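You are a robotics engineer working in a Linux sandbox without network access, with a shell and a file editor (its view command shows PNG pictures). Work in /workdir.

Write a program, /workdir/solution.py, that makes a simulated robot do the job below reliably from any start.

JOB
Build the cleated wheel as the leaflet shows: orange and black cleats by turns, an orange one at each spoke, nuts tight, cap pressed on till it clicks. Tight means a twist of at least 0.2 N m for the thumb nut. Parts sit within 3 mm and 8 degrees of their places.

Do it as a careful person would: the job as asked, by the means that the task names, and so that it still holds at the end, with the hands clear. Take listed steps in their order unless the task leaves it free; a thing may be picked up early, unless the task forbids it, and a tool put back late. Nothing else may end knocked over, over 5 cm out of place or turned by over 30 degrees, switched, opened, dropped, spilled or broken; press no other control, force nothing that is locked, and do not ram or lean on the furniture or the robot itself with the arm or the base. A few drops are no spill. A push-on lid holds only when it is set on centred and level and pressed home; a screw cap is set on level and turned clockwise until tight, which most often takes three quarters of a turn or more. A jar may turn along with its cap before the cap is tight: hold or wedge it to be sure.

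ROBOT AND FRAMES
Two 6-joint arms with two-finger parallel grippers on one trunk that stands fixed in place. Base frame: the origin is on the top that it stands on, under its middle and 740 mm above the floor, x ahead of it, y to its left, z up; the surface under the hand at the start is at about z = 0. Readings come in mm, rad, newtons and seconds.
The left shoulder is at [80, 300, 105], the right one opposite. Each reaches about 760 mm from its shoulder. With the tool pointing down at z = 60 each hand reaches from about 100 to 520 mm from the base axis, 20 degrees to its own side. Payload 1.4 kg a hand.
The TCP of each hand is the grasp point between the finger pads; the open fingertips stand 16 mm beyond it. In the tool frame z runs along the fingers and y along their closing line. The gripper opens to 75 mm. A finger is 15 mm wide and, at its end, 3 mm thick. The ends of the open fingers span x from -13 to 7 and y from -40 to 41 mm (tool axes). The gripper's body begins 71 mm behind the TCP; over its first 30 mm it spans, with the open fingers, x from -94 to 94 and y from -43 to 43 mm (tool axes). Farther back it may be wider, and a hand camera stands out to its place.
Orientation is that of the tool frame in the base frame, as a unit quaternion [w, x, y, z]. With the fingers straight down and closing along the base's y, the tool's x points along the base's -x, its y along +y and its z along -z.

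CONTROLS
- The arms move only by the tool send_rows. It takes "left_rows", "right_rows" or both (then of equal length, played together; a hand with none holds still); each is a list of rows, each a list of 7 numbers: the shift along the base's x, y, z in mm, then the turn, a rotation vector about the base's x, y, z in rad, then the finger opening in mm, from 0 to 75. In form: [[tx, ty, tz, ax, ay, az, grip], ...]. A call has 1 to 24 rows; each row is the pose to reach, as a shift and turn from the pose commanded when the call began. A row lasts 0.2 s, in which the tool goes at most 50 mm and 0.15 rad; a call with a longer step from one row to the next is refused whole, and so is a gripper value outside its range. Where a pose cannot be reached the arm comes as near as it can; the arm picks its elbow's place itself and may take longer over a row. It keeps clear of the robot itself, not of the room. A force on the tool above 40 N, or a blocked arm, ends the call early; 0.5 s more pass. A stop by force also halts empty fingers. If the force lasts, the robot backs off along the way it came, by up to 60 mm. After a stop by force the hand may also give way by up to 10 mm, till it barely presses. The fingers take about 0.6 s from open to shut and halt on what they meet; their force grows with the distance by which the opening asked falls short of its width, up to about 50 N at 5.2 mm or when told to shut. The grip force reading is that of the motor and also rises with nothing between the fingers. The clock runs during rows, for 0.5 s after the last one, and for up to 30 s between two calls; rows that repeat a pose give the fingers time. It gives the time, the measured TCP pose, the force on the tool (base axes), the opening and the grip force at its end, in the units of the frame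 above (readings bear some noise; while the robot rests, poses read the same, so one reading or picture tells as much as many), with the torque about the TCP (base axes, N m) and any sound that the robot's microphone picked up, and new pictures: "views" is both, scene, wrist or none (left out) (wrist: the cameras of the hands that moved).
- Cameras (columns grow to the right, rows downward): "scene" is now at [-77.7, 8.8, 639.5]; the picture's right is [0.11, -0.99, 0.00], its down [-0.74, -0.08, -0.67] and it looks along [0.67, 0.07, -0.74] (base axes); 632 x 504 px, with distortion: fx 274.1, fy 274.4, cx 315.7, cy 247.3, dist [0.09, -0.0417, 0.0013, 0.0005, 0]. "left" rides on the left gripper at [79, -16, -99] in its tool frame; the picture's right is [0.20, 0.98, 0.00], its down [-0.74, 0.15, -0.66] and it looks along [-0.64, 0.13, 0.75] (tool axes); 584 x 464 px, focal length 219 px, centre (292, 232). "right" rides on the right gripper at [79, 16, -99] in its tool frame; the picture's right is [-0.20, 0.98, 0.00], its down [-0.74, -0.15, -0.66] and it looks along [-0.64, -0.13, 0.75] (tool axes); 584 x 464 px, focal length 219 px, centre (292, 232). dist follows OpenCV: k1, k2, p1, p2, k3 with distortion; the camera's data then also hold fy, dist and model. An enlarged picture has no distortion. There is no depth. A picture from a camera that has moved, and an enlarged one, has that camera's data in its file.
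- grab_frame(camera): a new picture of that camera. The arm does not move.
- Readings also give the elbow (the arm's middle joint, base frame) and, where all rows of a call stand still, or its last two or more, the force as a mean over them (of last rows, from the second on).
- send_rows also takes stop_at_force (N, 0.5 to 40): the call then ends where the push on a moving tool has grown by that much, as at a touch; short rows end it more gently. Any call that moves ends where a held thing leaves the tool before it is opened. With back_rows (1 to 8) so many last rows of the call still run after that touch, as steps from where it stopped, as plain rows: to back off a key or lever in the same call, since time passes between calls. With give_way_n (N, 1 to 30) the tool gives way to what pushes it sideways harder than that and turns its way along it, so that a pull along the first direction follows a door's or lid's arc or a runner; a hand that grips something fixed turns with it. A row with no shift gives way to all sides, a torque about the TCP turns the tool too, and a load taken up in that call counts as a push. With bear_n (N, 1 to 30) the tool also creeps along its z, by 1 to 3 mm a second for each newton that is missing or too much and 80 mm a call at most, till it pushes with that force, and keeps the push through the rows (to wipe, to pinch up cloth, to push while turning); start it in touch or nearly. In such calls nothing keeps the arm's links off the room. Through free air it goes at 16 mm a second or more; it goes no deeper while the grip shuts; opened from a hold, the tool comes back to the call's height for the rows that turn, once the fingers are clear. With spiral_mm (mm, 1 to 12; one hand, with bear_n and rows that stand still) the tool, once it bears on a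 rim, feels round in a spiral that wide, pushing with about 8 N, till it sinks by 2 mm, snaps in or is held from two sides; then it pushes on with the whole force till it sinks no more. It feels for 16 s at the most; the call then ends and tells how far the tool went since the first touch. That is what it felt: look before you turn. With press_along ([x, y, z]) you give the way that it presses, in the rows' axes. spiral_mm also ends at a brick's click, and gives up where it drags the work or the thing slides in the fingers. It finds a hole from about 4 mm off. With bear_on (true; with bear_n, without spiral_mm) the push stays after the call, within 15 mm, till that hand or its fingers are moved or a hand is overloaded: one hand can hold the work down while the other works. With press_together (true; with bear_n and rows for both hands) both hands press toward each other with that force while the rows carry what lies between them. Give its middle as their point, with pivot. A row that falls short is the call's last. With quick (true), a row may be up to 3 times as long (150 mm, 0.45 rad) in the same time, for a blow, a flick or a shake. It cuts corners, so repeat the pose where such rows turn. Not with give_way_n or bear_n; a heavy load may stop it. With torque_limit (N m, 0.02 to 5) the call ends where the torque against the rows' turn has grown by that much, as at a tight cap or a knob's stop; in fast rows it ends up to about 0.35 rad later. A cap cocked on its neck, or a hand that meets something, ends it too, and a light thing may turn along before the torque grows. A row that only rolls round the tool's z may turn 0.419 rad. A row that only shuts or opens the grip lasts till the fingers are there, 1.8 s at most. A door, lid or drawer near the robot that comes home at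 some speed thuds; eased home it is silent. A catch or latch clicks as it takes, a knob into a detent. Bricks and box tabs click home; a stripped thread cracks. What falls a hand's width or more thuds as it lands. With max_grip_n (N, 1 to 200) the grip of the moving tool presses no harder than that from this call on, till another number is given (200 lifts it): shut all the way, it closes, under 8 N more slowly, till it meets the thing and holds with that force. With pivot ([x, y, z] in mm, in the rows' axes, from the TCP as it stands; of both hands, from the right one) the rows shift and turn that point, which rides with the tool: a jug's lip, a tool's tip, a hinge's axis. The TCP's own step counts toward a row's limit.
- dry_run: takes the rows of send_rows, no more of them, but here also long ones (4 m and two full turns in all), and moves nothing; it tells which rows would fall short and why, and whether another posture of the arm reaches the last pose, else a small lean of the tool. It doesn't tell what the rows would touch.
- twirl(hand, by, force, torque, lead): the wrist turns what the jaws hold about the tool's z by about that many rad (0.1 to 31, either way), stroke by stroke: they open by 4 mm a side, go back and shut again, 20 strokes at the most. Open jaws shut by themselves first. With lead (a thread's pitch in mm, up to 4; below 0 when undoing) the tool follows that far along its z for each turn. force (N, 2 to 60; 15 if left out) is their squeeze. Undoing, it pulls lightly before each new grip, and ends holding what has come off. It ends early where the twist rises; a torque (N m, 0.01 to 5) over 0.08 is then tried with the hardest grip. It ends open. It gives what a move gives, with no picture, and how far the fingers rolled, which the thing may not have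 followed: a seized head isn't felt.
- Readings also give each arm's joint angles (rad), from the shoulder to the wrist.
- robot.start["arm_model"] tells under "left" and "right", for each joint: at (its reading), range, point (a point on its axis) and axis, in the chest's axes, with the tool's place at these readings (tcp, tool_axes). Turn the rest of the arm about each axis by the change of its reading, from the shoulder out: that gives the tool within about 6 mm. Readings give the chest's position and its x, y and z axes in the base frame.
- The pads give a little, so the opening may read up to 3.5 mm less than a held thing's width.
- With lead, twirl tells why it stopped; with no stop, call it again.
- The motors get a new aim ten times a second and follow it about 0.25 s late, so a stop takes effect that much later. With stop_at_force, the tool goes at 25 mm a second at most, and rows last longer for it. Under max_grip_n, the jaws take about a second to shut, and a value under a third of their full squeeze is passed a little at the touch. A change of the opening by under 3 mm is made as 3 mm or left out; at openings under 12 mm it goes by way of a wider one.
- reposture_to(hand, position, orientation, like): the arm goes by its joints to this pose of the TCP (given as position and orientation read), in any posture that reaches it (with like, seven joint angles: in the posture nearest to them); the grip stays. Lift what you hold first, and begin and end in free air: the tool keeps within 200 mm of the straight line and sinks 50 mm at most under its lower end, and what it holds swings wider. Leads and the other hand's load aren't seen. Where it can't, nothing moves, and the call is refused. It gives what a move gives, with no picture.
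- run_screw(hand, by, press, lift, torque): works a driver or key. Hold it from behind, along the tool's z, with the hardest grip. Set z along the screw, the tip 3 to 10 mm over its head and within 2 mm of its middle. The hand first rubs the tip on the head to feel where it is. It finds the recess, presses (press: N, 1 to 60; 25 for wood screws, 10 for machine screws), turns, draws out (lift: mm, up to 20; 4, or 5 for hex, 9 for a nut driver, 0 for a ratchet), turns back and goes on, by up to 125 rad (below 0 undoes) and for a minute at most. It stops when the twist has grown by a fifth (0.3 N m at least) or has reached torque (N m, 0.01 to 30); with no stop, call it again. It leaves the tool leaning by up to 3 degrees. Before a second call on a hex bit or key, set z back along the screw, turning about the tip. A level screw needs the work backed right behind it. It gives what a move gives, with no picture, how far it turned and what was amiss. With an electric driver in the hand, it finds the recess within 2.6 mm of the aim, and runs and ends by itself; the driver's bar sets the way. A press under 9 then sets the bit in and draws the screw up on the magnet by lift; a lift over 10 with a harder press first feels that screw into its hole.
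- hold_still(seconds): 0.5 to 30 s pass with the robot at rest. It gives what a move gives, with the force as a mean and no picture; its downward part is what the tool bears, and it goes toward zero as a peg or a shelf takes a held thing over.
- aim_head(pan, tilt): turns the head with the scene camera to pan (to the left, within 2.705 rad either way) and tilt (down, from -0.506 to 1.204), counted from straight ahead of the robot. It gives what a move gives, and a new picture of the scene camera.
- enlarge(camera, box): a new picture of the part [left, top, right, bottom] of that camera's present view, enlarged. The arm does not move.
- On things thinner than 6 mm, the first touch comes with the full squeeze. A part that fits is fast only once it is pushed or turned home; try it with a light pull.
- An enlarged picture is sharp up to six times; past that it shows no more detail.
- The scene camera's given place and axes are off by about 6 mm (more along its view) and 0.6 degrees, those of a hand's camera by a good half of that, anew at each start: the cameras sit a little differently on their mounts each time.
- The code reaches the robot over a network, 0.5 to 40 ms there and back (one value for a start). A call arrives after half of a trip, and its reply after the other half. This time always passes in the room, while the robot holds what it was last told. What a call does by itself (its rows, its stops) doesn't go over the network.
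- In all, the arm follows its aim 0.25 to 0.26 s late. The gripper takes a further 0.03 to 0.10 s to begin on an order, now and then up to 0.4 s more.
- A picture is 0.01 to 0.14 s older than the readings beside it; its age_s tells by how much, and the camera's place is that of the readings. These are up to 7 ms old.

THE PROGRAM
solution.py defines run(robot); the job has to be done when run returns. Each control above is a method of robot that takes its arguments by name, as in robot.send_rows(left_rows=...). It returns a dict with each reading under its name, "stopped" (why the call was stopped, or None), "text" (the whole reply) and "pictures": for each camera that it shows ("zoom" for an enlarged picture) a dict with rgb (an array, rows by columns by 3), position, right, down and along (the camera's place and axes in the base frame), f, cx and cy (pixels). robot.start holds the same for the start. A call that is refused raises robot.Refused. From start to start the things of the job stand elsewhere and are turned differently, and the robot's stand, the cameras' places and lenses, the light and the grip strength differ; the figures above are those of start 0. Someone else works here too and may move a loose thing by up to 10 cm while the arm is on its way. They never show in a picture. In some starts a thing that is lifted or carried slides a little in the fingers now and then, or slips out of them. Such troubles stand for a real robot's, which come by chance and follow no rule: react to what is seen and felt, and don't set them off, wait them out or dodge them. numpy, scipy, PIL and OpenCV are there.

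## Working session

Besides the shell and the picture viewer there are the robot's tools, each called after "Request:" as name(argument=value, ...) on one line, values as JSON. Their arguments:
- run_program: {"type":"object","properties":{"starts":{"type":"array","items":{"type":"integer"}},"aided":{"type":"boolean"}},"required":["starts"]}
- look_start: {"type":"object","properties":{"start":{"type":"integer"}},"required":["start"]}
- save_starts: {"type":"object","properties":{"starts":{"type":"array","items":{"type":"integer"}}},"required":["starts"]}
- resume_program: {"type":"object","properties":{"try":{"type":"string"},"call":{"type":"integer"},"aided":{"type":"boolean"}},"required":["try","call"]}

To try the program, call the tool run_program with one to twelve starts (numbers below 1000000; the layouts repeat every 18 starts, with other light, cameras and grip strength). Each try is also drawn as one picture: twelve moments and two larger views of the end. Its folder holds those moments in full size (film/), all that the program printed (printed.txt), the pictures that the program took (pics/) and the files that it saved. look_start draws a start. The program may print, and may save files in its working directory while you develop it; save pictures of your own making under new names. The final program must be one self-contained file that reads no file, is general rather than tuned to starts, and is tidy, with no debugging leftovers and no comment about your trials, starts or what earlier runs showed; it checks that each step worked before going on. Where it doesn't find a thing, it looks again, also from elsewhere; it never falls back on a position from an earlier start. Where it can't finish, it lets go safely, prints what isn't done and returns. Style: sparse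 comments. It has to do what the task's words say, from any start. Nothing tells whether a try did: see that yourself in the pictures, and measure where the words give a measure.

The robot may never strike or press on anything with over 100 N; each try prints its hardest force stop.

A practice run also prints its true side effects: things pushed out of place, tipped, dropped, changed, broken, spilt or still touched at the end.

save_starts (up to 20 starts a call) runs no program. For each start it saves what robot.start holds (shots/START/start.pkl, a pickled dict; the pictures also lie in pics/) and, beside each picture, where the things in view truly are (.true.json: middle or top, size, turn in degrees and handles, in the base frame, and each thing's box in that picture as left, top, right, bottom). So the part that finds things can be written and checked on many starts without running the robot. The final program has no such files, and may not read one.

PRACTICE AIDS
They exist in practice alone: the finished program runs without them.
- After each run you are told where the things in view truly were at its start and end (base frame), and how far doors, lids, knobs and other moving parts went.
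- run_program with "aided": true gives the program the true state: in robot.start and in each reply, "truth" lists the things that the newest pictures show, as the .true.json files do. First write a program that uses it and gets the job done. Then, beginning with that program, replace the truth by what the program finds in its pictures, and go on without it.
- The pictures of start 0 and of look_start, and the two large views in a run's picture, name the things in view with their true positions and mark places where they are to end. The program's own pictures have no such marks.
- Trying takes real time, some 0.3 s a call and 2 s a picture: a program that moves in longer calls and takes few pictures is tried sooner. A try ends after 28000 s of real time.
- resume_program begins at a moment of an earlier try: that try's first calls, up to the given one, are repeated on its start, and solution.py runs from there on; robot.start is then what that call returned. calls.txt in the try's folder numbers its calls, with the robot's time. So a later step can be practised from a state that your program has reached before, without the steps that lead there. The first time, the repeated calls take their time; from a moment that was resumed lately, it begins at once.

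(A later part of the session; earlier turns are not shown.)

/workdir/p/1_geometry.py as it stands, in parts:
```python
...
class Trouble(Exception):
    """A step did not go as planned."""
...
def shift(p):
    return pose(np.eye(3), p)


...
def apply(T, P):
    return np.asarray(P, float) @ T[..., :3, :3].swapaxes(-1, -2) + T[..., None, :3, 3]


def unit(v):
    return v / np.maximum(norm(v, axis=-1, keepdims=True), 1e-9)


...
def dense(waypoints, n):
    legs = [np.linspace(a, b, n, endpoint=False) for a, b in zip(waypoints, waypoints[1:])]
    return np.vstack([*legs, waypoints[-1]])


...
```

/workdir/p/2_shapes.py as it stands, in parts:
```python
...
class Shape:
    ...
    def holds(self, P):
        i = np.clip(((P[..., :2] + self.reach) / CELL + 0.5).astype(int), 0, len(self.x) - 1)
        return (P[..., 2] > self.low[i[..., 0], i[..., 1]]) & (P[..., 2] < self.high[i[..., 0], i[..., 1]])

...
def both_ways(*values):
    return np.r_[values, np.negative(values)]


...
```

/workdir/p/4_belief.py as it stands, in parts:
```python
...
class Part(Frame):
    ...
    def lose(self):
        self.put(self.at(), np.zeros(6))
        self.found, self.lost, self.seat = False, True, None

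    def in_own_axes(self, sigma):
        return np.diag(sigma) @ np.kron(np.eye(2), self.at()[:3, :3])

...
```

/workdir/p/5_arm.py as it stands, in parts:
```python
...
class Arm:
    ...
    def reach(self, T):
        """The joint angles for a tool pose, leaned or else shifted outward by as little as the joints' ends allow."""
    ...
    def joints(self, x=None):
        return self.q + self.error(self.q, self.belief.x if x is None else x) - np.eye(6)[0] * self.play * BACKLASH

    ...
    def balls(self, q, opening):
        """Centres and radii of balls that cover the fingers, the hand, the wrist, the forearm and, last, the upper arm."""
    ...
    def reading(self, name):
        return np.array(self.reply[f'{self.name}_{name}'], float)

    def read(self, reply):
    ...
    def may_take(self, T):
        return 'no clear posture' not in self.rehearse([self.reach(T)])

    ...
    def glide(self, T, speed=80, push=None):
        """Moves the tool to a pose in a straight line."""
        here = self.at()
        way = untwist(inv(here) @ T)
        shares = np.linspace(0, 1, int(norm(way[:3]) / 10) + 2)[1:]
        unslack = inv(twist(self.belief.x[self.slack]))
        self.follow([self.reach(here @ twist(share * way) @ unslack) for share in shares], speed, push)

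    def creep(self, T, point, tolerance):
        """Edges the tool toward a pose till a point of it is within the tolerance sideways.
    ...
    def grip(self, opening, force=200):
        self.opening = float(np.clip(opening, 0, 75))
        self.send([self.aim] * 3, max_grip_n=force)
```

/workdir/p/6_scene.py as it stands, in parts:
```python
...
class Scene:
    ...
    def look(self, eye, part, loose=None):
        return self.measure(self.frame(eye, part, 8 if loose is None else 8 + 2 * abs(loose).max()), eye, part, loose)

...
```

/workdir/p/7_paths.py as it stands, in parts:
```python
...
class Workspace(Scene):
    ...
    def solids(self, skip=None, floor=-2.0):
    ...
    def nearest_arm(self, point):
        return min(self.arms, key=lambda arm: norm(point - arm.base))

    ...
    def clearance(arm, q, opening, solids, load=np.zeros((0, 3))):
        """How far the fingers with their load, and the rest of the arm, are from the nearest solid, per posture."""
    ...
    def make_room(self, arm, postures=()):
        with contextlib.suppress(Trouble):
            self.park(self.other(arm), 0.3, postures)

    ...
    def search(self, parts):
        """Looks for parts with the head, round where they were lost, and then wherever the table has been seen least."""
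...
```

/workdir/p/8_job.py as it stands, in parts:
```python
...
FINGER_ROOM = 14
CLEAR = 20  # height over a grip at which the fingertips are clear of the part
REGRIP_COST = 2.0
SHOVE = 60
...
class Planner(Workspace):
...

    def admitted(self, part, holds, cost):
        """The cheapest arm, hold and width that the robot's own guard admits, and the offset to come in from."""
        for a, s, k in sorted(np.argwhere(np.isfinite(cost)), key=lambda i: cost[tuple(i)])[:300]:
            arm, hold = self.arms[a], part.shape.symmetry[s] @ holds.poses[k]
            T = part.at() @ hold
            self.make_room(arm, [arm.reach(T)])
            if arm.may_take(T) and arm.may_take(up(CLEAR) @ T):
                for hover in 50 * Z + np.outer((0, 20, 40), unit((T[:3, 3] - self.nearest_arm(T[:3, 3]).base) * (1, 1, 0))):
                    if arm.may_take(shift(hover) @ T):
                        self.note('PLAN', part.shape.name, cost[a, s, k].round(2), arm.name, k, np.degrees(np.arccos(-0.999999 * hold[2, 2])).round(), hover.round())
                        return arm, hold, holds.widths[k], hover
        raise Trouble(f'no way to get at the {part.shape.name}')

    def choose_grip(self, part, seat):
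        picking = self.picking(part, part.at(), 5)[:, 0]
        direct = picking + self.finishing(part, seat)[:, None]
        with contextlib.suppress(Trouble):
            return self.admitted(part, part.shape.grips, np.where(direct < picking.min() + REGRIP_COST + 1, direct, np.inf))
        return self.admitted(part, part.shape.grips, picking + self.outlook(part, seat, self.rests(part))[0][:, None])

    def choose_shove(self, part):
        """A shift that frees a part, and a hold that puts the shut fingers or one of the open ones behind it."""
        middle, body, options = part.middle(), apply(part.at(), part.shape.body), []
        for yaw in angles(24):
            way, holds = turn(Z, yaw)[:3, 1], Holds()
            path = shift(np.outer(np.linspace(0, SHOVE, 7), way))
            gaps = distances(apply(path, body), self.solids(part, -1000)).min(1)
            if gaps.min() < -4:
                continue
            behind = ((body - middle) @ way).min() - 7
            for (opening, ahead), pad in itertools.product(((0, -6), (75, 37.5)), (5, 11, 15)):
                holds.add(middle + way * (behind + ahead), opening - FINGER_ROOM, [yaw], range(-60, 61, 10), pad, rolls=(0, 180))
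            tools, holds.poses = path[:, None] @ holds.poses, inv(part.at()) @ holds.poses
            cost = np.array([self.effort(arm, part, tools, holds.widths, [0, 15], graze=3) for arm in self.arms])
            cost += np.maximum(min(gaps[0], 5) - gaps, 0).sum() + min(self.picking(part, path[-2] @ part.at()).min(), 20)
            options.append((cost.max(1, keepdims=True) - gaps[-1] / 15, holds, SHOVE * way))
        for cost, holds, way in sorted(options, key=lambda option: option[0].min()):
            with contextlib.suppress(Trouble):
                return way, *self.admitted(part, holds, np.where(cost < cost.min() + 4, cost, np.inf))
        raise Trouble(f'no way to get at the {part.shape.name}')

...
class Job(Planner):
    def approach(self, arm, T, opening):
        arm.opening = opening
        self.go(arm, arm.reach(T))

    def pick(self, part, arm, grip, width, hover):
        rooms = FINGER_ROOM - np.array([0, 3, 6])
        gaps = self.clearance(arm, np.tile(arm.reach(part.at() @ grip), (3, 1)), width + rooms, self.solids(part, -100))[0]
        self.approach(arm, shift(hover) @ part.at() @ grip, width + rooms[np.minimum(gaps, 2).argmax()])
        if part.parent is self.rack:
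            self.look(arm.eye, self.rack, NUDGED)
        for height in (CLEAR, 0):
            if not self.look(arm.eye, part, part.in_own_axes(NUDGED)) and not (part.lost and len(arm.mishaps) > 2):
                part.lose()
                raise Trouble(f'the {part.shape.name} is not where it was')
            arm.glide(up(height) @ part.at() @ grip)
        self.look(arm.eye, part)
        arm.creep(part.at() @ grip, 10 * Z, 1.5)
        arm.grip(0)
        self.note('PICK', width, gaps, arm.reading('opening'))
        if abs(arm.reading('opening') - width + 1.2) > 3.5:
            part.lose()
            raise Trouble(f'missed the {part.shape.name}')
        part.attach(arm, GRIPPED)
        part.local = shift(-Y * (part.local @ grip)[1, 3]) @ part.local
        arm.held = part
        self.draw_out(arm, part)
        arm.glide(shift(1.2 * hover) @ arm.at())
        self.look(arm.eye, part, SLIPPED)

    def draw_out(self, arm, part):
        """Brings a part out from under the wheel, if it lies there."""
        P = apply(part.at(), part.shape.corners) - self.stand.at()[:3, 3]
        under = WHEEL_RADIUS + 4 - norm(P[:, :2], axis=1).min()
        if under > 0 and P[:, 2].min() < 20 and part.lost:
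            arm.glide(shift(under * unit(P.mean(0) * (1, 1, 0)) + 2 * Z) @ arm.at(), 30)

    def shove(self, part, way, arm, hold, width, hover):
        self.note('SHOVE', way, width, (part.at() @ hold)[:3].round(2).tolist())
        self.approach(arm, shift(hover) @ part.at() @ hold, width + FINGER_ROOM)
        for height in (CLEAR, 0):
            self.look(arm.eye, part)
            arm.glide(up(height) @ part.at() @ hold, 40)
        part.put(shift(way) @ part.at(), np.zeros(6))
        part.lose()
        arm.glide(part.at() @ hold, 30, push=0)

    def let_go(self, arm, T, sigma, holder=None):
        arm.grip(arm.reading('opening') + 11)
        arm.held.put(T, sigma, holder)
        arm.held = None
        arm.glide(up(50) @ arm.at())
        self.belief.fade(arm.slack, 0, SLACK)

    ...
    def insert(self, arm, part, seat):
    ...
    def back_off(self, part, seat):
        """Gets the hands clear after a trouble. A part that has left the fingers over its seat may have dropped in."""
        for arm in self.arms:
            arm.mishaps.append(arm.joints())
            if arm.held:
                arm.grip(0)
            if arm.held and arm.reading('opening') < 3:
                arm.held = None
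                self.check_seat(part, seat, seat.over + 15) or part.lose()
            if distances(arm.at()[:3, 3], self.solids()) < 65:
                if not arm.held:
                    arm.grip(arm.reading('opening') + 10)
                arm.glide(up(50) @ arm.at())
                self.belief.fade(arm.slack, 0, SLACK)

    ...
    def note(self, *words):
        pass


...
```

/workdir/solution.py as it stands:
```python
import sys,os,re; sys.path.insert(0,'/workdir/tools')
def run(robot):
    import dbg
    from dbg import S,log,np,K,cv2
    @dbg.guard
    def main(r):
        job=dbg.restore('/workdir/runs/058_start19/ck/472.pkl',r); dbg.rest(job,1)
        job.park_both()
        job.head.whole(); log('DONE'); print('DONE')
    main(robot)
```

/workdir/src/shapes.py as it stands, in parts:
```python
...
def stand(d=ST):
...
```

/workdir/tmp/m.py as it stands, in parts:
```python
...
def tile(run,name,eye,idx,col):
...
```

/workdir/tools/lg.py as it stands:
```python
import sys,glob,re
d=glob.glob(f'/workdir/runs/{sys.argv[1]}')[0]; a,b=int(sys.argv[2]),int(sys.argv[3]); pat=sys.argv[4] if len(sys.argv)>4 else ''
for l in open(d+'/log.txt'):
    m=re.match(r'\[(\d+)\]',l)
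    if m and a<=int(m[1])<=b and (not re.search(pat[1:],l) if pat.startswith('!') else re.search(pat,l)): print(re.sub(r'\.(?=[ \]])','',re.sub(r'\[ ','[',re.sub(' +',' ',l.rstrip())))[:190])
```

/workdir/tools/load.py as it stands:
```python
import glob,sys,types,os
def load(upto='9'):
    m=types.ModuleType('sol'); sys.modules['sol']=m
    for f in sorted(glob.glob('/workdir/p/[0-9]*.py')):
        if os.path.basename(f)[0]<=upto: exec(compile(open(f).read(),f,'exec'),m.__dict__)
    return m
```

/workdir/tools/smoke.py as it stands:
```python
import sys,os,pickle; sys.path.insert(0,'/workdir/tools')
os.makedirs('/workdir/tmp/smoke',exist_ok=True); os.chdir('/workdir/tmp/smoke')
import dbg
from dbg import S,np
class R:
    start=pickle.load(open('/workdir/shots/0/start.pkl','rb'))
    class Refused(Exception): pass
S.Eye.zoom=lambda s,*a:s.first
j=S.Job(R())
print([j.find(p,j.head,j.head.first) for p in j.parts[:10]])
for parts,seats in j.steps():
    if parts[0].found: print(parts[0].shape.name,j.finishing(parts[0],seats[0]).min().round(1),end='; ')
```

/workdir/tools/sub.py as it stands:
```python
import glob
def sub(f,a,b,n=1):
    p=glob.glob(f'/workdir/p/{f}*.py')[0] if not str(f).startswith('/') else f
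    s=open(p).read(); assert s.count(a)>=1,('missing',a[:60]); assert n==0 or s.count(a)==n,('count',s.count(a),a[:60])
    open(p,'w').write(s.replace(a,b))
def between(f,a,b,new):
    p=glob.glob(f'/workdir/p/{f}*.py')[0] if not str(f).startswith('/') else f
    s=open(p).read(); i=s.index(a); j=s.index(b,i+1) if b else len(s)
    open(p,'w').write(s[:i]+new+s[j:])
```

```bash
cd /workdir && python3 tools/lg.py 065_start19 475 483 '!dry' | cut -c1-170;  python3 tools/lg.py 065_start19 563 582 '!dry' | cut -c1-170; ls runs/065_start19/ov | head -3
```

```text
[475] PLAN orange cleat 12.53 right 176 90.0 [0 0 50]
[477] move right 2 [322 -152 73] err [0.3 2.1 20.5] [-4 -34 -42 53 -20 3] F [0.4 -8 16.5]
[478] match#1 right orange cleat sup 0.77 col 1.00 n 77 chi 1.3 [4.1 3.9 -0.5 -2 -2.8 -20.2]
[478] match#2 right orange cleat loose sup 0.77 col 1.00 n 77 chi 1.0 [4.1 3.9 -0.5 1 -4.4 -20.1]
[479] send_rows ['stopped in row 6 (right hand): the force on the tool passed its limit at 42 N (the readings are from after the stop); the commanded pose is now the meas
[480] TROUBLE the right arm stopped: stopped in row 6 (right hand): the force on the tool passed its limit at 42 N (the readings are from after the stop); the commanded p
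[481] grip right (np.float64(66.4),) 66.4 0.0
[482] move right 5 [315 -151 146] err [-1.1 -1.4 -2.1] [-4 -1 9 -1 0 -2] F [0.3 0.2 -0.4]
[563] PLAN orange cleat 12.41 right 178 90.0 [0 0 50]
[565] move right 1 [257 -160 67] err [-1 1.5 0.5] [8 -1 -1 2 -1 2] F [0.7 -0.8 0.2]
[566] match right orange cleat hidden
[566] match right orange cleat hidden
[567] move right 4 [257 -160 37] err [-1.8 -0.2 9.6] [-10 -22 -21 43 -15 -13] F [-2.4 -4.7 11.4]
[568] match right orange cleat hidden
[568] match right orange cleat hidden
[569] move right 3 [257 -160 17] err [-3.2 0.1 25 ] [-16 -72 -47 108 -27 -11] F [-9.2 -15.6 29 ]
[570] match right orange cleat hidden
[579] send_rows ['stopped in row 1 (right hand): the force on the tool passed its limit at 56 N (the readings are from after the stop); the commanded pose is now the meas
[580] TROUBLE the right arm stopped: stopped in row 1 (right hand): the force on the tool passed its limit at 56 N (the readings are from after the stop); the commanded p
[581] grip right (np.float64(56.2),) 56.1 0.1
[582] move right 6 [233 -163 90] err [0.2 -0.9 -2.2] [-2 3 5 -7 5 -1] F [0.8 0.3 -1.1]
001.jpg
002.jpg
003.jpg
```

```bash
cd /workdir && python3 - <<'E'
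import sys; sys.path.insert(0,'tools')
from sub import *
between(8,"    def admitted(","    def choose_grip(",'''    def ways_in(self, arm, part, T, opening):
        """Clear ways to a tool pose as a far and a near offset: from above, or from the side to get under the wheel."""
        outward = unit((T[:3, 3] - self.nearest_arm(T[:3, 3]).base) * (1, 1, 0))
        side = unit(np.cross(Z, T[:3, 1]))
        above = [(50 * Z + k * outward, 20 * Z) for k in (0, 20, 40)]
        for way in above + [(50 * Z + k * side, 10 * Z + k * side) for k in both_ways(25, 45)]:
            q = np.array([arm.reach(shift(offset) @ T) for offset in dense([*way, 0 * Z], 3)])
            gaps = np.minimum(*self.clearance(arm, q, opening, self.solids(part)))
            if gaps.min() > min(gaps[-1], 3) - 1.5:
                yield way

    def admitted(self, part, holds, cost):
        """The cheapest arm, hold, width and way in that the robot's own guard admits."""
        for a, s, k in sorted(np.argwhere(np.isfinite(cost)), key=lambda i: cost[tuple(i)])[:300]:
            arm, hold = self.arms[a], part.shape.symmetry[s] @ holds.poses[k]
            T = part.at() @ hold
            for way in self.ways_in(arm, part, T, holds.widths[k] + FINGER_ROOM):
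                self.make_room(arm, [arm.reach(T)])
                if not arm.may_take(T):
                    break
                if all(arm.may_take(shift(offset) @ T) for offset in way):
                    self.note('PLAN', part.shape.name, cost[a, s, k].round(2), arm.name, k, np.degrees(np.arccos(-0.999999 * hold[2, 2])).round(), np.round(way).ravel())
                    return arm, hold, holds.widths[k], way
        raise Trouble(f'no way to get at the {part.shape.name}')

''')
between(8,"    def pick(","        arm.grip(0)\n",'''    def close_in(self, arm, part, hold, near):
        """Brings the fingers to a part, looking at it on the way."""
        for offset in (near, 0 * Z):
            if not self.look(arm.eye, part, part.in_own_axes(NUDGED)) and not (part.lost and len(arm.mishaps) > 2):
                part.lose()
                raise Trouble(f'the {part.shape.name} is not where it was')
            T = shift(offset) @ part.at() @ hold
            arm.glide(T)
            if (arm.at() - T)[2, 3] > 8:
                part.lose()
                raise Trouble(f'something is in the way to the {part.shape.name}')

    def pick(self, part, arm, grip, width, way):
        rooms = FINGER_ROOM - np.array([0, 3, 6])
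        gaps = self.clearance(arm, np.tile(arm.reach(part.at() @ grip), (3, 1)), width + rooms, self.solids(part, -100))[0]
        self.approach(arm, shift(way[0]) @ part.at() @ grip, width + rooms[np.minimum(gaps, 2).argmax()])
        if part.parent is self.rack:
            self.look(arm.eye, self.rack, NUDGED)
        self.close_in(arm, part, grip, way[1])
        self.look(arm.eye, part)
        arm.creep(part.at() @ grip, 10 * Z, 1.5)
''')
sub(8,"shift(1.2 * hover) @","shift(1.2 * way[0] - way[1] * (1, 1, 0)) @")
between(8,"    def draw_out(","    def let_go(",'''    def draw_out(self, arm, part):
        """Brings the fingers, and a fallen part in them, out from under the wheel."""
        P = arm.balls(arm.joints(), arm.reading('opening'))[0]
        P = np.vstack([P, apply(part.at(), part.shape.corners)] if arm.held else [P]) - self.stand.at()[:3, 3]
        under = WHEEL_RADIUS + 4 - norm(P[P[:, 2] < DISC_TOP, :2], axis=1).min(initial=np.inf)
        if under > 0 and P[:, 2].min() < 20 and part.lost:
            arm.glide(shift(under * unit((arm.at() - self.stand.at())[:3, 3] * (1, 1, 0)) + 2 * Z) @ arm.at(), 30)

    def shove(self, part, by, arm, hold, width, way):
        self.note('SHOVE', by, width, (part.at() @ hold)[:3].round(2).tolist())
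        self.approach(arm, shift(way[0]) @ part.at() @ hold, width + FINGER_ROOM)
        self.close_in(arm, part, hold, way[1])
        part.put(shift(by) @ part.at(), np.zeros(6))
        part.lose()
        arm.glide(part.at() @ hold, 30, push=0)

''')
sub(8,"CLEAR = 20  # height over a grip at which the fingertips are clear of the part\n","")
sub(8,'''                    arm.grip(arm.reading('opening') + 10)
''','''                    arm.grip(arm.reading('opening') + 10)
                self.draw_out(arm, part)
''')
sub(8,'''        for cost, holds, way in sorted(options, key=lambda option: option[0].min()):
            with contextlib.suppress(Trouble):
                return way, *self''','''        for cost, holds, by in sorted(options, key=lambda option: option[0].min()):
            with contextlib.suppress(Trouble):
                return by, *self''')
E
grep -n "CLEAR\|hover" p/*.py; python3 - <<'E'
import glob,re,numpy as np
z=[]
for f in glob.glob('/workdir/runs/0[56][19]_*/log.txt'):
    L=open(f).read().split('\n'); 
    for i,l in enumerate(L):
        if ' PICK ' in l:
            m=[x for x in L[max(0,i-14):i] if ' move ' in x][-2:]
            z+=[float(re.search(r'err \[([^\]]*)\]',x).group(1).split()[2]) for x in m]
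z=np.sort(z); print(len(z),z[:3],z[-12:])
E
```

```text
688 [-9.6 -7.2 -6.8] [1.9 2.  2.  2.  2.1 2.4 2.5 2.7 3.  3.  3.2 3.6]
```

Request:
resume_program(try="058_start19", call=472)

```text
start 19: the program ran to its end; ended at 670 s after 161 calls; force stops 0; side effects: none; picture: runs/066_start19/film.png
truly, at the start (base frame, mm): wheel drum middle [271.0, 209.0, 23.0], turned -109.0 degrees; tall cleat middle [258.0, -215.0, 27.0], turned -72.0 degrees; low cleat middle [290.0, -310.0, 27.0], turned -72.0 degrees; tall cleat middle [274.0, -263.0, 27.0], turned -72.0 degrees; low cleat middle [305.0, -358.0, 27.0], turned -72.0 degrees; tall cleat middle [306.0, -200.0, 27.0], turned -72.0 degrees; low cleat middle [337.0, -295.0, 27.0], turned -72.0 degrees; tall cleat middle [321.0, -247.0, 27.0], turned -72.0 degrees; low cleat middle [353.0, -342.0, 27.0], turned -72.0 degrees; tall cleat middle [353.0, -184.0, 27.0], turned -72.0 degrees; low cleat middle [385.0, -279.0, 27.0], turned -72.0 degrees; tall cleat middle [369.0, -232.0, 27.0], turned -72.0 degrees; low cleat middle [400.0, -327.0, 27.0], turned -72.0 degrees; clamp plate middle [242.0, 463.0, 8.0], turned -130.0 degrees; flanged bearing middle [413.0, 319.0, 11.0], turned -72.0 degrees; thumb nut middle [319.0, -419.0, 13.0], turned -87.0 degrees
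truly, at the end (base frame, mm): wheel drum middle [275.0, -75.0, 58.0], turned -90.0 degrees; tall cleat middle [353.0, -75.0, 58.0], turned 0.0 degrees; low cleat middle [290.0, -309.0, 27.0], turned -72.0 degrees; tall cleat middle [313.0, -7.0, 58.0], turned 64.0 degrees; low cleat middle [306.0, -357.0, 27.0], turned -72.0 degrees; tall cleat middle [236.0, -7.0, 58.0], turned 118.0 degrees; low cleat middle [338.0, -294.0, 27.0], turned -72.0 degrees; tall cleat middle [236.0, -143.0, 58.0], turned -118.0 degrees; low cleat middle [353.0, -341.0, 27.0], turned -72.0 degrees; tall cleat middle [315.0, -142.0, 58.0], turned -55.0 degrees; low cleat middle [385.0, -278.0, 27.0], turned -72.0 degrees; tall cleat middle [197.0, -76.0, 58.0], turned -180.0 degrees; low cleat middle [401.0, -326.0, 27.0], turned -72.0 degrees; clamp plate middle [242.0, 463.0, 8.0], turned -130.0 degrees; flanged bearing middle [413.0, 319.0, 11.0], turned -72.0 degrees; thumb nut middle [319.0, -419.0, 13.0], turned -87.0 degrees
DONE
```

```bash
cd /workdir && python3 tools/lg.py 066_start19 0 9999 'TROUBLE|SHOVE|LOCATE|SETD|PLAN|PICK' | cut -c1-150 | uniq -f1 | head -30
```

```text
[475] PLAN orange cleat 12.53 right 176 90.0 [0 -25 50 0 -25 10]
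[492] TROUBLE the right arm stopped: stopped in row 3 (right hand): the held thing left the tool; the commanded pose is now the measured one
[498] PLAN orange cleat 20.08 right 176 90.0 [0 -25 50 0 -25 10]
[501] TROUBLE the orange cleat is not where it was
[539] LOCATE orange cleat [322 -151 20] True [343.6 -148.5 13.8] [1 0.03 0.06]
[542] PLAN orange cleat 12.42 right 109 80.0 [0 0 50 0 0 20]
[550] PICK 14.0 [3.19 3.38 3.93] 12.7
[553] SETDOWN [[0.0, -0.5, 0.87, 128.51], [0.0, 0.87, 0.5, -551.25], [-1.0, 0.0, 0.0, 25.0]]
[564] PLAN orange cleat 7.74 right 28 48.0 [0 0 50 0 0 20]
[580] PICK 14.0 [72 72 72] 12.6
[582] SETDOWN [[1.0, 0.0, 0.0, 279.5], [0.0, 1.0, 0.0, -516.0], [0.0, 0.0, 1.0, 0.0]]
[594] PLAN orange cleat 1.11 right 3 10.0 [0 0 50 0 0 20]
[602] PICK 14.0 [71.13 72 72 ] 12.5
```

```bash
cd /workdir; ls; ls runs | tail -20; wc -l p/*; cat tools/full.py; cat tools/build.py; python3 tools/smoke.py 2>&1 | tail -5
```

```text
p
p_old34
p_old55
pics
runs
safe_052.py
safe_055.py
safe_059.py
shots
solution.py
src
start0
tmp
tools
059_start103
059_start104
059_start105
059_start106
059_start107
061_start108
061_start109
061_start110
061_start111
061_start112
061_start113
061_start114
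061_start115
061_start116
061_start117
062_start112
063_start112
064_start19
065_start19
066_start19
   145 p/1_geometry.py
   359 p/2_shapes.py
   181 p/3_vision.py
   118 p/4_belief.py
   243 p/5_arm.py
   212 p/6_scene.py
   111 p/6b_shots.py
   232 p/7_paths.py
   532 p/8_job.py
  2133 total
import sys; sys.path.insert(0,'/workdir/tools')
def run(robot):
    import dbg
    @dbg.guard
    def main(r):
        dbg.S.run(r); dbg.log('DONE')
    main(robot)
import glob,re
s='\n\n\n'.join(open(f).read().strip('\n') for f in sorted(glob.glob('/workdir/p/[0-9]*.py')))+'\n'
s=s.replace("\n    def note(self, *words):\n        pass\n","")
s=re.sub(r"(?m)^ *self\.note\(.*\n","",s)
s=re.sub(r"(?m)^ *self\.coloured = .*\n","",s)
compile(s,'solution.py','exec')
assert 'note(' not in s
open('/workdir/solution.py','w').write(s); print(len(s.split('\n')),'lines')
[True, True, True, False, False, True, True, True, True, False]
drum 0.8; thumb nut 0.6; bearing 0.7; cap 0.6; 
```

```bash
cd /workdir; cp tools/full.py solution.py; cat tools/ev.sh; cat tools/dbg.py
```

```text
#!/bin/bash
# events of runs
for d in /workdir/runs/$1*; do echo "== $(basename $d)"; python3 /workdir/tools/lg.py $(basename $d) ${2:-0} 99999 'DROPPED|FOUND|TROUBLE|CHECKP|KNOCK|LOCATE.*False|SHOVE|SETDOWN|REFUSED|send_rows|reposture|RIM|DONE|Traceb' | sed -E 's/\[([0-9]+)\] CHECKPOINT.*/. \1/; s/(RIM|SETDOWN|SHOVE).*/\1/; s/send_rows .*\(row/(row/; s/; the commanded.*//' | sed -E 's/ cleat//; s/.*heard: .*//; s/False.*/F/; s/.*TROUBLE dropped//' | grep . | uniq -f1 -c | sed -E 's/^ *1 //; s/^ +/x/' | cut -c1-110 | tr '\n' ';' | cut -c1-${3:-1500}; echo; done
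"""dev hooks: logging, overlays, checkpoints"""
import sys,time,pickle,os,traceback
sys.path.insert(0,'/workdir/tools')
from load import load
S=load()
import numpy as np,cv2
np.set_printoptions(precision=2,suppress=True,linewidth=200)
S.Part.tries=0
K=np.array([1,1,1,1e3,1e3,1e3])
class St: n=0; pic=0; truth=[]; t0=time.process_time(); last=None; rows=[]; m=[]
def log(*a):
    with open('log.txt','a') as f: print(f'[{St.n}]',*a,file=f)
class Rob:
    def __init__(s,r): s.r=r; s.start=r.start; s.Refused=r.Refused
    def __getattr__(s,name):
        f=getattr(s.r,name)
        def call(**k):
            St.n+=1
            r=f(**k)
            if r.get('truth'): St.truth=r['truth']
            x=[l for l in r['text'].split('\n') if l and not l.startswith(('left_','right_','time_s','chest','head pan','stops so far')) and 'joints allow' not in l and 'of its own' not in l]
            if x and name not in('enlarge','grab_frame') and 'every row' not in x[0]: log(name,x,r.get('stopped'))
            return r
        return call
def wrap(cls,name,after=None,before=None):
    f=getattr(cls,name)
    def g(s,*a,**k):
        if before: before(s,*a,**k)
        r=f(s,*a,**k)
        if after: after(s,r,*a,**k)
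        return r
    setattr(cls,name,g)
def fit_after(v,r,edges,T,x,prior,w): St.last=(edges,T@S.twist(r[0]),r[2])
wrap(S.View,'fit',fit_after)
def overlay(view,tag):
    edges,T,sup=St.last
    im=view.rgb.clip(0,255).astype('u1').copy()
    for p,a in zip(view.pixel(S.apply(T,edges[:,:3])),sup):
        cv2.circle(im,tuple(int(v) for v in np.clip(np.round(p*16),-1e6,1e6)),16,(0,255,0) if a>.3 else (255,0,255),-1,cv2.LINE_AA,4)
    os.makedirs('ov',exist_ok=True); St.pic+=1
    cv2.imwrite(f'ov/{St.pic:03d}.jpg',im[...,::-1],[1,88])
def xyz(T): return np.r_[T[:3,3],np.degrees(np.arctan2(T[1,0],T[0,0])),np.degrees(np.arccos(min(1,T[2,2])))].round(1)
def match_after(s,r,view,eye,part,loose=None):
    if r[1] is None: log('  match',eye.name,part.shape.name,'hidden'); return
    overlay(view,''); T,x,info,prior=r[1][:4]
    St.m.append(dict(k=St.pic,n=St.n,eye=eye.name,name=part.shape.name,T=T,x=x,info=info,f=view.f,c=view.centre,given=view.given,gain=view.gain,cam=eye.at(),held=isinstance(part.parent,S.Arm),sup=r[0],q={a.name:(a.q,a.play) for a in s.arms},fingers=[a.at()@F for a in s.arms for F in a.fingers()]))
    log(f'  match#{St.pic}',eye.name,part.shape.name,'loose'*(loose is not None),f'sup {r[0]:.2f} col {s.coloured:.2f} n {len(St.last[0])} chi {x@prior@x:.1f}',(x*K).round(1))
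wrap(S.Scene,'match',match_after)
def fing_after(s,r,arm,view): overlay(view,''); log(f'fingers#{St.pic}',arm.name,St.last[2].mean().round(2),s.belief.x[arm.eye.block]*K)
wrap(S.Scene,'measure_fingers',fing_after)
wrap(S.Scene,'find',lambda s,r,part,eye,view:log('find',part.shape.name,eye.name,r,xyz(part.at())))
def follow_before(s,w,*a,**k): St.q0=s.joints(); St.sag=s.sag.copy()
def follow_after(s,r,w,speed=200,push=None,**k):
    free=push is None
    T=s.chain(np.array(w[-1]))[-1]; A=s.chain(s.joints())[-1]
    St.rows.append((St.n,s.name,St.q0,np.array(w),s.joints(),s.solve(s.aim)[0],s.q,St.sag,free,s.reading('contact_force'),s.reading('moment')))
    log('  move',s.name,len(w),T[:3,3].round(0),'err',(A-T)[:3,3].round(1),((s.joints()-w[-1])*1e3).round(0),'F',s.reading('contact_force'))
wrap(S.Arm,'follow',follow_after,follow_before)
SH={v.name:v for v in vars(S).values() if isinstance(v,S.Shape)}
def save(job,name):
    class P(pickle.Pickler):
        def persistent_id(s,o):
            if isinstance(o,S.Shape): return o.name
            if isinstance(o,Rob) or o is job.troubles: return 'ROB'
    for e in [job.head]+[a.eye for a in job.arms]:
        v=e.first; v.rgb=v.tone=None; v.blurs={}; v.maps={}; v.masks={}
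    os.makedirs('ck',exist_ok=True)
    with open(f'ck/{St.n}.pkl','wb') as f: P(f).dump((job,St.n))
    log('CHECKPOINT',name,St.n,f'cpu {time.process_time()-St.t0:.0f}')
def restore(path,rob):
    class U(pickle.Unpickler):
        def persistent_load(s,i): return rob if i=='ROB' else SH[i]
    job,St.n=U(open(path,'rb')).load(); job.troubles=(S.Trouble,rob.Refused); return job
def guard(f):
    def run(robot):
        try: f(Rob(robot))
        except Exception: log(traceback.format_exc()); print(traceback.format_exc()[-250:])
        pickle.dump(St.rows,open('rows.pkl','wb')); pickle.dump(St.m,open('m.pkl','wb')); log(f'cpu {time.process_time()-St.t0:.0f}')
    return run
S.Arm.note=S.Job.note=lambda s,*a:log(*a)
wrap(S.Arm,'grip',lambda s,r,*a,**k:log('  grip',s.name,a,s.reading('opening'),s.reading('grip_force')))
def hull(job,shape,shots,point,radius,merit,support,T):
    from numpy.linalg import inv
    ims=[]
    for shot in shots[-5:]:
        im=np.ascontiguousarray(np.clip(shot.view.rgb*1.2,0,255).astype('u1'))
        eye=(inv(T)@shot.camera)[:3,3]; e=shape.samples(eye); e=e[~shape.hides(e[:,:3],eye)]
        for p in shot.view.pixel(S.apply(inv(shot.camera)@T,e[:,:3])): cv2.circle(im,tuple(int(v) for v in np.clip(np.round(p*16),-1e6,1e6)),16,(0,255,0),-1,cv2.LINE_AA,4)
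        ims.append(cv2.resize(im,(292,232),interpolation=cv2.INTER_AREA))
    os.makedirs('hull',exist_ok=True); cv2.imwrite(f'hull/{St.n}.jpg',np.hstack(ims)[...,::-1])
    log('HULL',shape.name,len(shots),point.round(),radius,f'merit {merit:.2f} sup {support:.2f}',S.apply(T,shape.middle)[0].round())
S.Job.note=lambda s,*a:save(s,'') if a[0]=='CK' else hull(s,*a[1:]) if a[0]=='HULL' else log(*a)

wrap(S.Workspace,'locate',lambda s,r,part,p,radius:log('LOCATE',part.shape.name,p.round(),part.found,part.middle().round(1),part.at()[:3,2].round(2)))
def rest(job,count=99):
    """goes on from a checkpoint"""
    for parts,seats in job.steps():
        done=[p for p in parts if p.seat]
        for p in parts: p.done=bool(p.seat)
        seats=[s for s in seats if not any(np.allclose(s.local,p.seat.local) for p in done)]
        while seats:
            count-=1
            if count<0: return
            part,seat=job.install([p for p in parts if not p.done],seats); seats.remove(seat); part.done=True; job.note('CK')
```

Request:
run_program(starts=[135,130,119,121])

```text
start 135: the program ran to its end; ended at 1294 s after 1304 calls; force stops 0; side effects: none; picture: runs/067_start135/film.png
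truly, at the start (base frame, mm): wheel drum middle [182.0, -127.0, 23.0], turned -108.0 degrees; tall cleat middle [147.0, -453.0, 27.0], turned -81.0 degrees; low cleat middle [162.0, -552.0, 27.0], turned -81.0 degrees; tall cleat middle [154.0, -503.0, 27.0], turned -81.0 degrees; low cleat middle [170.0, -601.0, 27.0], turned -81.0 degrees; tall cleat middle [196.0, -446.0, 27.0], turned -81.0 degrees; low cleat middle [211.0, -544.0, 27.0], turned -81.0 degrees; tall cleat middle [204.0, -495.0, 27.0], turned -81.0 degrees; low cleat middle [219.0, -594.0, 27.0], turned -81.0 degrees; tall cleat middle [245.0, -438.0, 27.0], turned -81.0 degrees; low cleat middle [261.0, -537.0, 27.0], turned -81.0 degrees; tall cleat middle [253.0, -487.0, 27.0], turned -81.0 degrees; low cleat middle [268.0, -586.0, 27.0], turned -81.0 degrees; clamp plate middle [217.0, 96.0, 8.0], turned -145.0 degrees; flanged bearing middle [426.0, 27.0, 11.0], turned -102.0 degrees; thumb nut middle [90.0, -549.0, 13.0], turned -91.0 degrees
truly, at the end (base frame, mm): wheel drum middle [225.0, -324.0, 58.0], turned -90.0 degrees; tall cleat middle [186.0, -257.0, 58.0], turned 120.0 degrees; low cleat middle [225.0, -400.0, 58.0], turned -91.0 degrees; tall cleat middle [185.0, -392.0, 58.0], turned -120.0 degrees; low cleat middle [291.0, -287.0, 58.0], turned 30.0 degrees; tall cleat middle [265.0, -257.0, 58.0], turned 60.0 degrees; low cleat middle [225.0, -249.0, 58.0], turned 90.0 degrees; tall cleat middle [303.0, -325.0, 58.0], turned 0.0 degrees; low cleat middle [290.0, -362.0, 58.0], turned -31.0 degrees; tall cleat middle [147.0, -324.0, 58.0], turned 180.0 degrees; low cleat middle [160.0, -362.0, 58.0], turned -150.0 degrees; tall cleat middle [264.0, -393.0, 58.0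], turned -60.0 degrees; low cleat middle [160.0, -287.0, 58.0], turned 150.0 degrees; clamp plate middle [225.0, -326.0, 89.0], turned 150.0 degrees; flanged bearing middle [225.0, -325.0, 96.0], turned -94.0 degrees; thumb nut middle [249.0, -283.0, 98.0], turned -18.0 degrees
The wheel is built.

start 130: the program ran to its end; ended at 1207 s after 1183 calls; force stops 0; side effects: none; picture: runs/067_start130/film.png
truly, at the start (base frame, mm): wheel drum middle [221.0, 220.0, 23.0], turned -67.0 degrees; tall cleat middle [275.0, -174.0, 27.0], turned -90.0 degrees; low cleat middle [276.0, -274.0, 27.0], turned -90.0 degrees; tall cleat middle [275.0, -224.0, 27.0], turned -90.0 degrees; low cleat middle [276.0, -324.0, 27.0], turned -90.0 degrees; tall cleat middle [325.0, -174.0, 27.0], turned -90.0 degrees; low cleat middle [326.0, -274.0, 27.0], turned -90.0 degrees; tall cleat middle [325.0, -224.0, 27.0], turned -90.0 degrees; low cleat middle [326.0, -324.0, 27.0], turned -90.0 degrees; tall cleat middle [375.0, -174.0, 27.0], turned -90.0 degrees; low cleat middle [376.0, -274.0, 27.0], turned -90.0 degrees; tall cleat middle [375.0, -224.0, 27.0], turned -90.0 degrees; low cleat middle [376.0, -324.0, 27.0], turned -90.0 degrees; clamp plate middle [389.0, 468.0, 8.0], turned -85.0 degrees; flanged bearing middle [261.0, 370.0, 11.0], turned -98.0 degrees; thumb nut middle [302.0, -457.0, 13.0], turned -59.0 degrees
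truly, at the end (base frame, mm): wheel drum middle [275.0, -75.0, 58.0], turned 150.0 degrees; tall cleat middle [197.0, -75.0, 58.0], turned -179.0 degrees; low cleat middle [210.0, -37.0, 58.0], turned 148.0 degrees; tall cleat middle [314.0, -143.0, 58.0], turned -60.0 degrees; low cleat middle [275.0, 0.0, 58.0], turned 89.0 degrees; tall cleat middle [353.0, -76.0, 58.0], turned -1.0 degrees; low cleat middle [210.0, -112.0, 58.0], turned -150.0 degrees; tall cleat middle [236.0, -7.0, 58.0], turned 120.0 degrees; low cleat middle [340.0, -38.0, 58.0], turned 32.0 degrees; tall cleat middle [235.0, -143.0, 58.0], turned -120.0 degrees; low cleat middle [274.0, -150.0, 58.0], turned -90.0 degrees; tall cleat middle [315.0, -8.0, 58.0], turned 58.0 degrees; low cleat middle [340.0, -113.0, 58.0], turned -30.0 degrees; clamp plate middle [275.0, -76.0, 89.0], turned 150.0 degrees; flanged bearing middle [275.0, -75.0, 96.0], turned 112.0 degrees; thumb nut middle [299.0, -33.0, 98.0], turned -177.0 degrees
The wheel is built.

start 119: the program ran to its end; ended at 1162 s after 1189 calls; force stops 1, the hardest at 40 N; side effects: none; picture: runs/067_start119/film.png
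truly, at the start (base frame, mm): wheel drum middle [159.0, -49.0, 23.0], turned -41.0 degrees; tall cleat middle [399.0, -300.0, 27.0], turned -38.0 degrees; low cleat middle [478.0, -362.0, 27.0], turned -38.0 degrees; tall cleat middle [438.0, -331.0, 27.0], turned -38.0 degrees; low cleat middle [517.0, -393.0, 27.0], turned -38.0 degrees; tall cleat middle [430.0, -261.0, 27.0], turned -38.0 degrees; low cleat middle [509.0, -323.0, 27.0], turned -38.0 degrees; tall cleat middle [469.0, -292.0, 27.0], turned -38.0 degrees; low cleat middle [548.0, -354.0, 27.0], turned -38.0 degrees; tall cleat middle [461.0, -221.0, 27.0], turned -38.0 degrees; low cleat middle [540.0, -283.0, 27.0], turned -38.0 degrees; tall cleat middle [500.0, -252.0, 27.0], turned -38.0 degrees; low cleat middle [579.0, -314.0, 27.0], turned -38.0 degrees; clamp plate middle [-102.0, 150.0, 8.0], turned -91.0 degrees; flanged bearing middle [70.0, 55.0, 11.0], turned -39.0 degrees; thumb nut middle [460.0, -444.0, 13.0], turned -58.0 degrees
truly, at the end (base frame, mm): wheel drum middle [318.0, -212.0, 58.0], turned -164.0 degrees; tall cleat middle [263.0, -268.0, 58.0], turned -135.0 degrees; low cleat middle [299.0, -285.0, 58.0], turned -104.0 degrees; tall cleat middle [242.0, -193.0, 58.0], turned 166.0 degrees; low cleat middle [246.0, -232.0, 58.0], turned -166.0 degrees; tall cleat middle [297.0, -137.0, 58.0], turned 106.0 degrees; low cleat middle [372.0, -265.0, 58.0], turned -44.0 degrees; tall cleat middle [339.0, -288.0, 58.0], turned -75.0 degrees; low cleat middle [265.0, -160.0, 58.0], turned 136.0 degrees; tall cleat middle [394.0, -232.0, 58.0], turned -15.0 degrees; low cleat middle [338.0, -140.0, 58.0], turned 73.0 degrees; tall cleat middle [373.0, -156.0, 58.0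], turned 46.0 degrees; low cleat middle [390.0, -192.0, 58.0], turned 16.0 degrees; clamp plate middle [318.0, -213.0, 89.0], turned 75.0 degrees; flanged bearing middle [318.0, -213.0, 96.0], turned 162.0 degrees; thumb nut middle [284.0, -246.0, 98.0], turned 29.0 degrees
The wheel is built.

start 121: the program ran to its end; ended at 1301 s after 1275 calls; force stops 0; side effects: none; picture: runs/067_start121/film.png
truly, at the start (base frame, mm): wheel drum middle [170.0, -80.0, 23.0], turned -58.0 degrees; tall cleat middle [169.0, -440.0, 27.0], turned -94.0 degrees; low cleat middle [162.0, -539.0, 27.0], turned -94.0 degrees; tall cleat middle [166.0, -489.0, 27.0], turned -94.0 degrees; low cleat middle [158.0, -589.0, 27.0], turned -94.0 degrees; tall cleat middle [219.0, -443.0, 27.0], turned -94.0 degrees; low cleat middle [212.0, -543.0, 27.0], turned -94.0 degrees; tall cleat middle [215.0, -493.0, 27.0], turned -94.0 degrees; low cleat middle [208.0, -593.0, 27.0], turned -94.0 degrees; tall cleat middle [269.0, -447.0, 27.0], turned -94.0 degrees; low cleat middle [262.0, -547.0, 27.0], turned -94.0 degrees; tall cleat middle [265.0, -497.0, 27.0], turned -94.0 degrees; low cleat middle [258.0, -597.0, 27.0], turned -94.0 degrees; clamp plate middle [192.0, 146.0, 8.0], turned -96.0 degrees; flanged bearing middle [472.0, 44.0, 11.0], turned -63.0 degrees; thumb nut middle [216.0, -661.0, 13.0], turned -76.0 degrees
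truly, at the end (base frame, mm): wheel drum middle [225.0, -325.0, 58.0], turned -90.0 degrees; tall cleat middle [186.0, -257.0, 58.0], turned 119.0 degrees; low cleat middle [290.0, -363.0, 58.0], turned -33.0 degrees; tall cleat middle [265.0, -257.0, 58.0], turned 59.0 degrees; low cleat middle [160.0, -286.0, 58.0], turned 149.0 degrees; tall cleat middle [147.0, -325.0, 58.0], turned 180.0 degrees; low cleat middle [160.0, -362.0, 58.0], turned -149.0 degrees; tall cleat middle [303.0, -326.0, 58.0], turned 0.0 degrees; low cleat middle [226.0, -250.0, 58.0], turned 89.0 degrees; tall cleat middle [264.0, -393.0, 58.0], turned -60.0 degrees; low cleat middle [225.0, -400.0, 58.0], turned -91.0 degrees; tall cleat middle [185.0, -393.0, 58.0], turned -120.0 degrees; low cleat middle [290.0, -287.0, 58.0], turned 30.0 degrees; clamp plate middle [225.0, -325.0, 89.0], turned 150.0 degrees; flanged bearing middle [225.0, -325.0, 96.0], turned -144.0 degrees; thumb nut middle [249.0, -367.0, 98.0], turned 55.0 degrees
The wheel is built.
```

```bash
cd /workdir; bash tools/ev.sh 067 0 3000 | sed -E 's/(\. [0-9]+;)+/./g' | grep . | paste - - | cut -c1-700; grep -n -i "snap\|click" runs/067_start*/log.txt | cut -c1-150 | head; grep -n -B6 -A3 "40 N\|above" runs/067_start119/log.txt | cut -c1-220 | head -40
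```

```text
== 067_start119	.[445] RIM;.[536] RIM;.[631] SETDOWN;.[995] (row 5: joint 4 at its end (1 is at the shoulder); short by 9.0 mm and 0.017 rad)'] None;[1096] send_rows ['stopped in row 2 (right hand): the force on the tool passed its limit at 40 N (the readings;[1097] TROUBLE the right arm stopped: stopped in row 2 (right hand): the force on the tool passed its limit at;.[1189] DONE;
== 067_start121	.[181] RIM;.[331] SETDOWN;.[1087] (row 7: the arm would meet the robot's body; short by 1.0 mm and 0.07 rad)"] None;[1088] TROUBLE the right arm stopped: out of reach;.[1275] DONE;
== 067_start130	.[181] RIM;.[500] RIM;.[547] RIM;.[1183] DONE;
== 067_start135	.[103] SETDOWN;[166] RIM;.[388] SETDOWN;.x2 [510] RIM;.[678] SETDOWN;.[1304] DONE;
runs/067_start119/log.txt:1630:[1176] send_rows ['heard: snap'] None
runs/067_start121/log.txt:1726:[1264] send_rows ['heard: snap'] None
runs/067_start130/log.txt:1604:[1170] send_rows ['heard: snap'] None
runs/067_start135/log.txt:1754:[1294] send_rows ['heard: snap'] None
1510-[1090]   move right 1 [ 319. -214.  110.] err [-3.6  1.3  5.1] [ -1.  -7. -11.  26. -12.   8.] F [ 1.9 -0.8 29.4]
1511-[1090] SINK 24 -5.2 [ 1.9 -0.8 29.4] 7
1512-[1092]   move right 1 [ 319. -214.  110.] err [-3.  -2.6  6.2] [ -3. -14. -13.  25.   8. -13.] F [ 0.4 -3.6 28.8]
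1513-[1092] SINK 24 -5.1 [ 0.4 -3.6 28.8] 6
1514-[1094]   move right 1 [ 319. -214.  110.] err [-3.4  3.   5.7] [  2.  -1. -18.  31. -17.   2.] F [-0.4  0.5 29. ]
1515-[1094] SINK 24 -5.4 [-0.4  0.5 29. ] 5
1516:[1096] send_rows ['stopped in row 2 (right hand): the force on the tool passed its limit at 40 N (the readings are from after the stop); the commanded pose is now the measured one'] stopped in row 2 (right hand): th
1517:[1097] TROUBLE the right arm stopped: stopped in row 2 (right hand): the force on the tool passed its limit at 40 N (the readings are from after the stop); the commanded pose is now the measured one
1518-[1098]   grip right (np.float64(34.0),) 34.0 0.1
1519-[1099]   move right 5 [ 313. -206.  172.] err [-0.4 -0.3 -0.2] [-1. -3.  3. -2. -0. -2.] F [-1.8 -0.3 -0.8]
1520-[1100]   match right stand hidden
```

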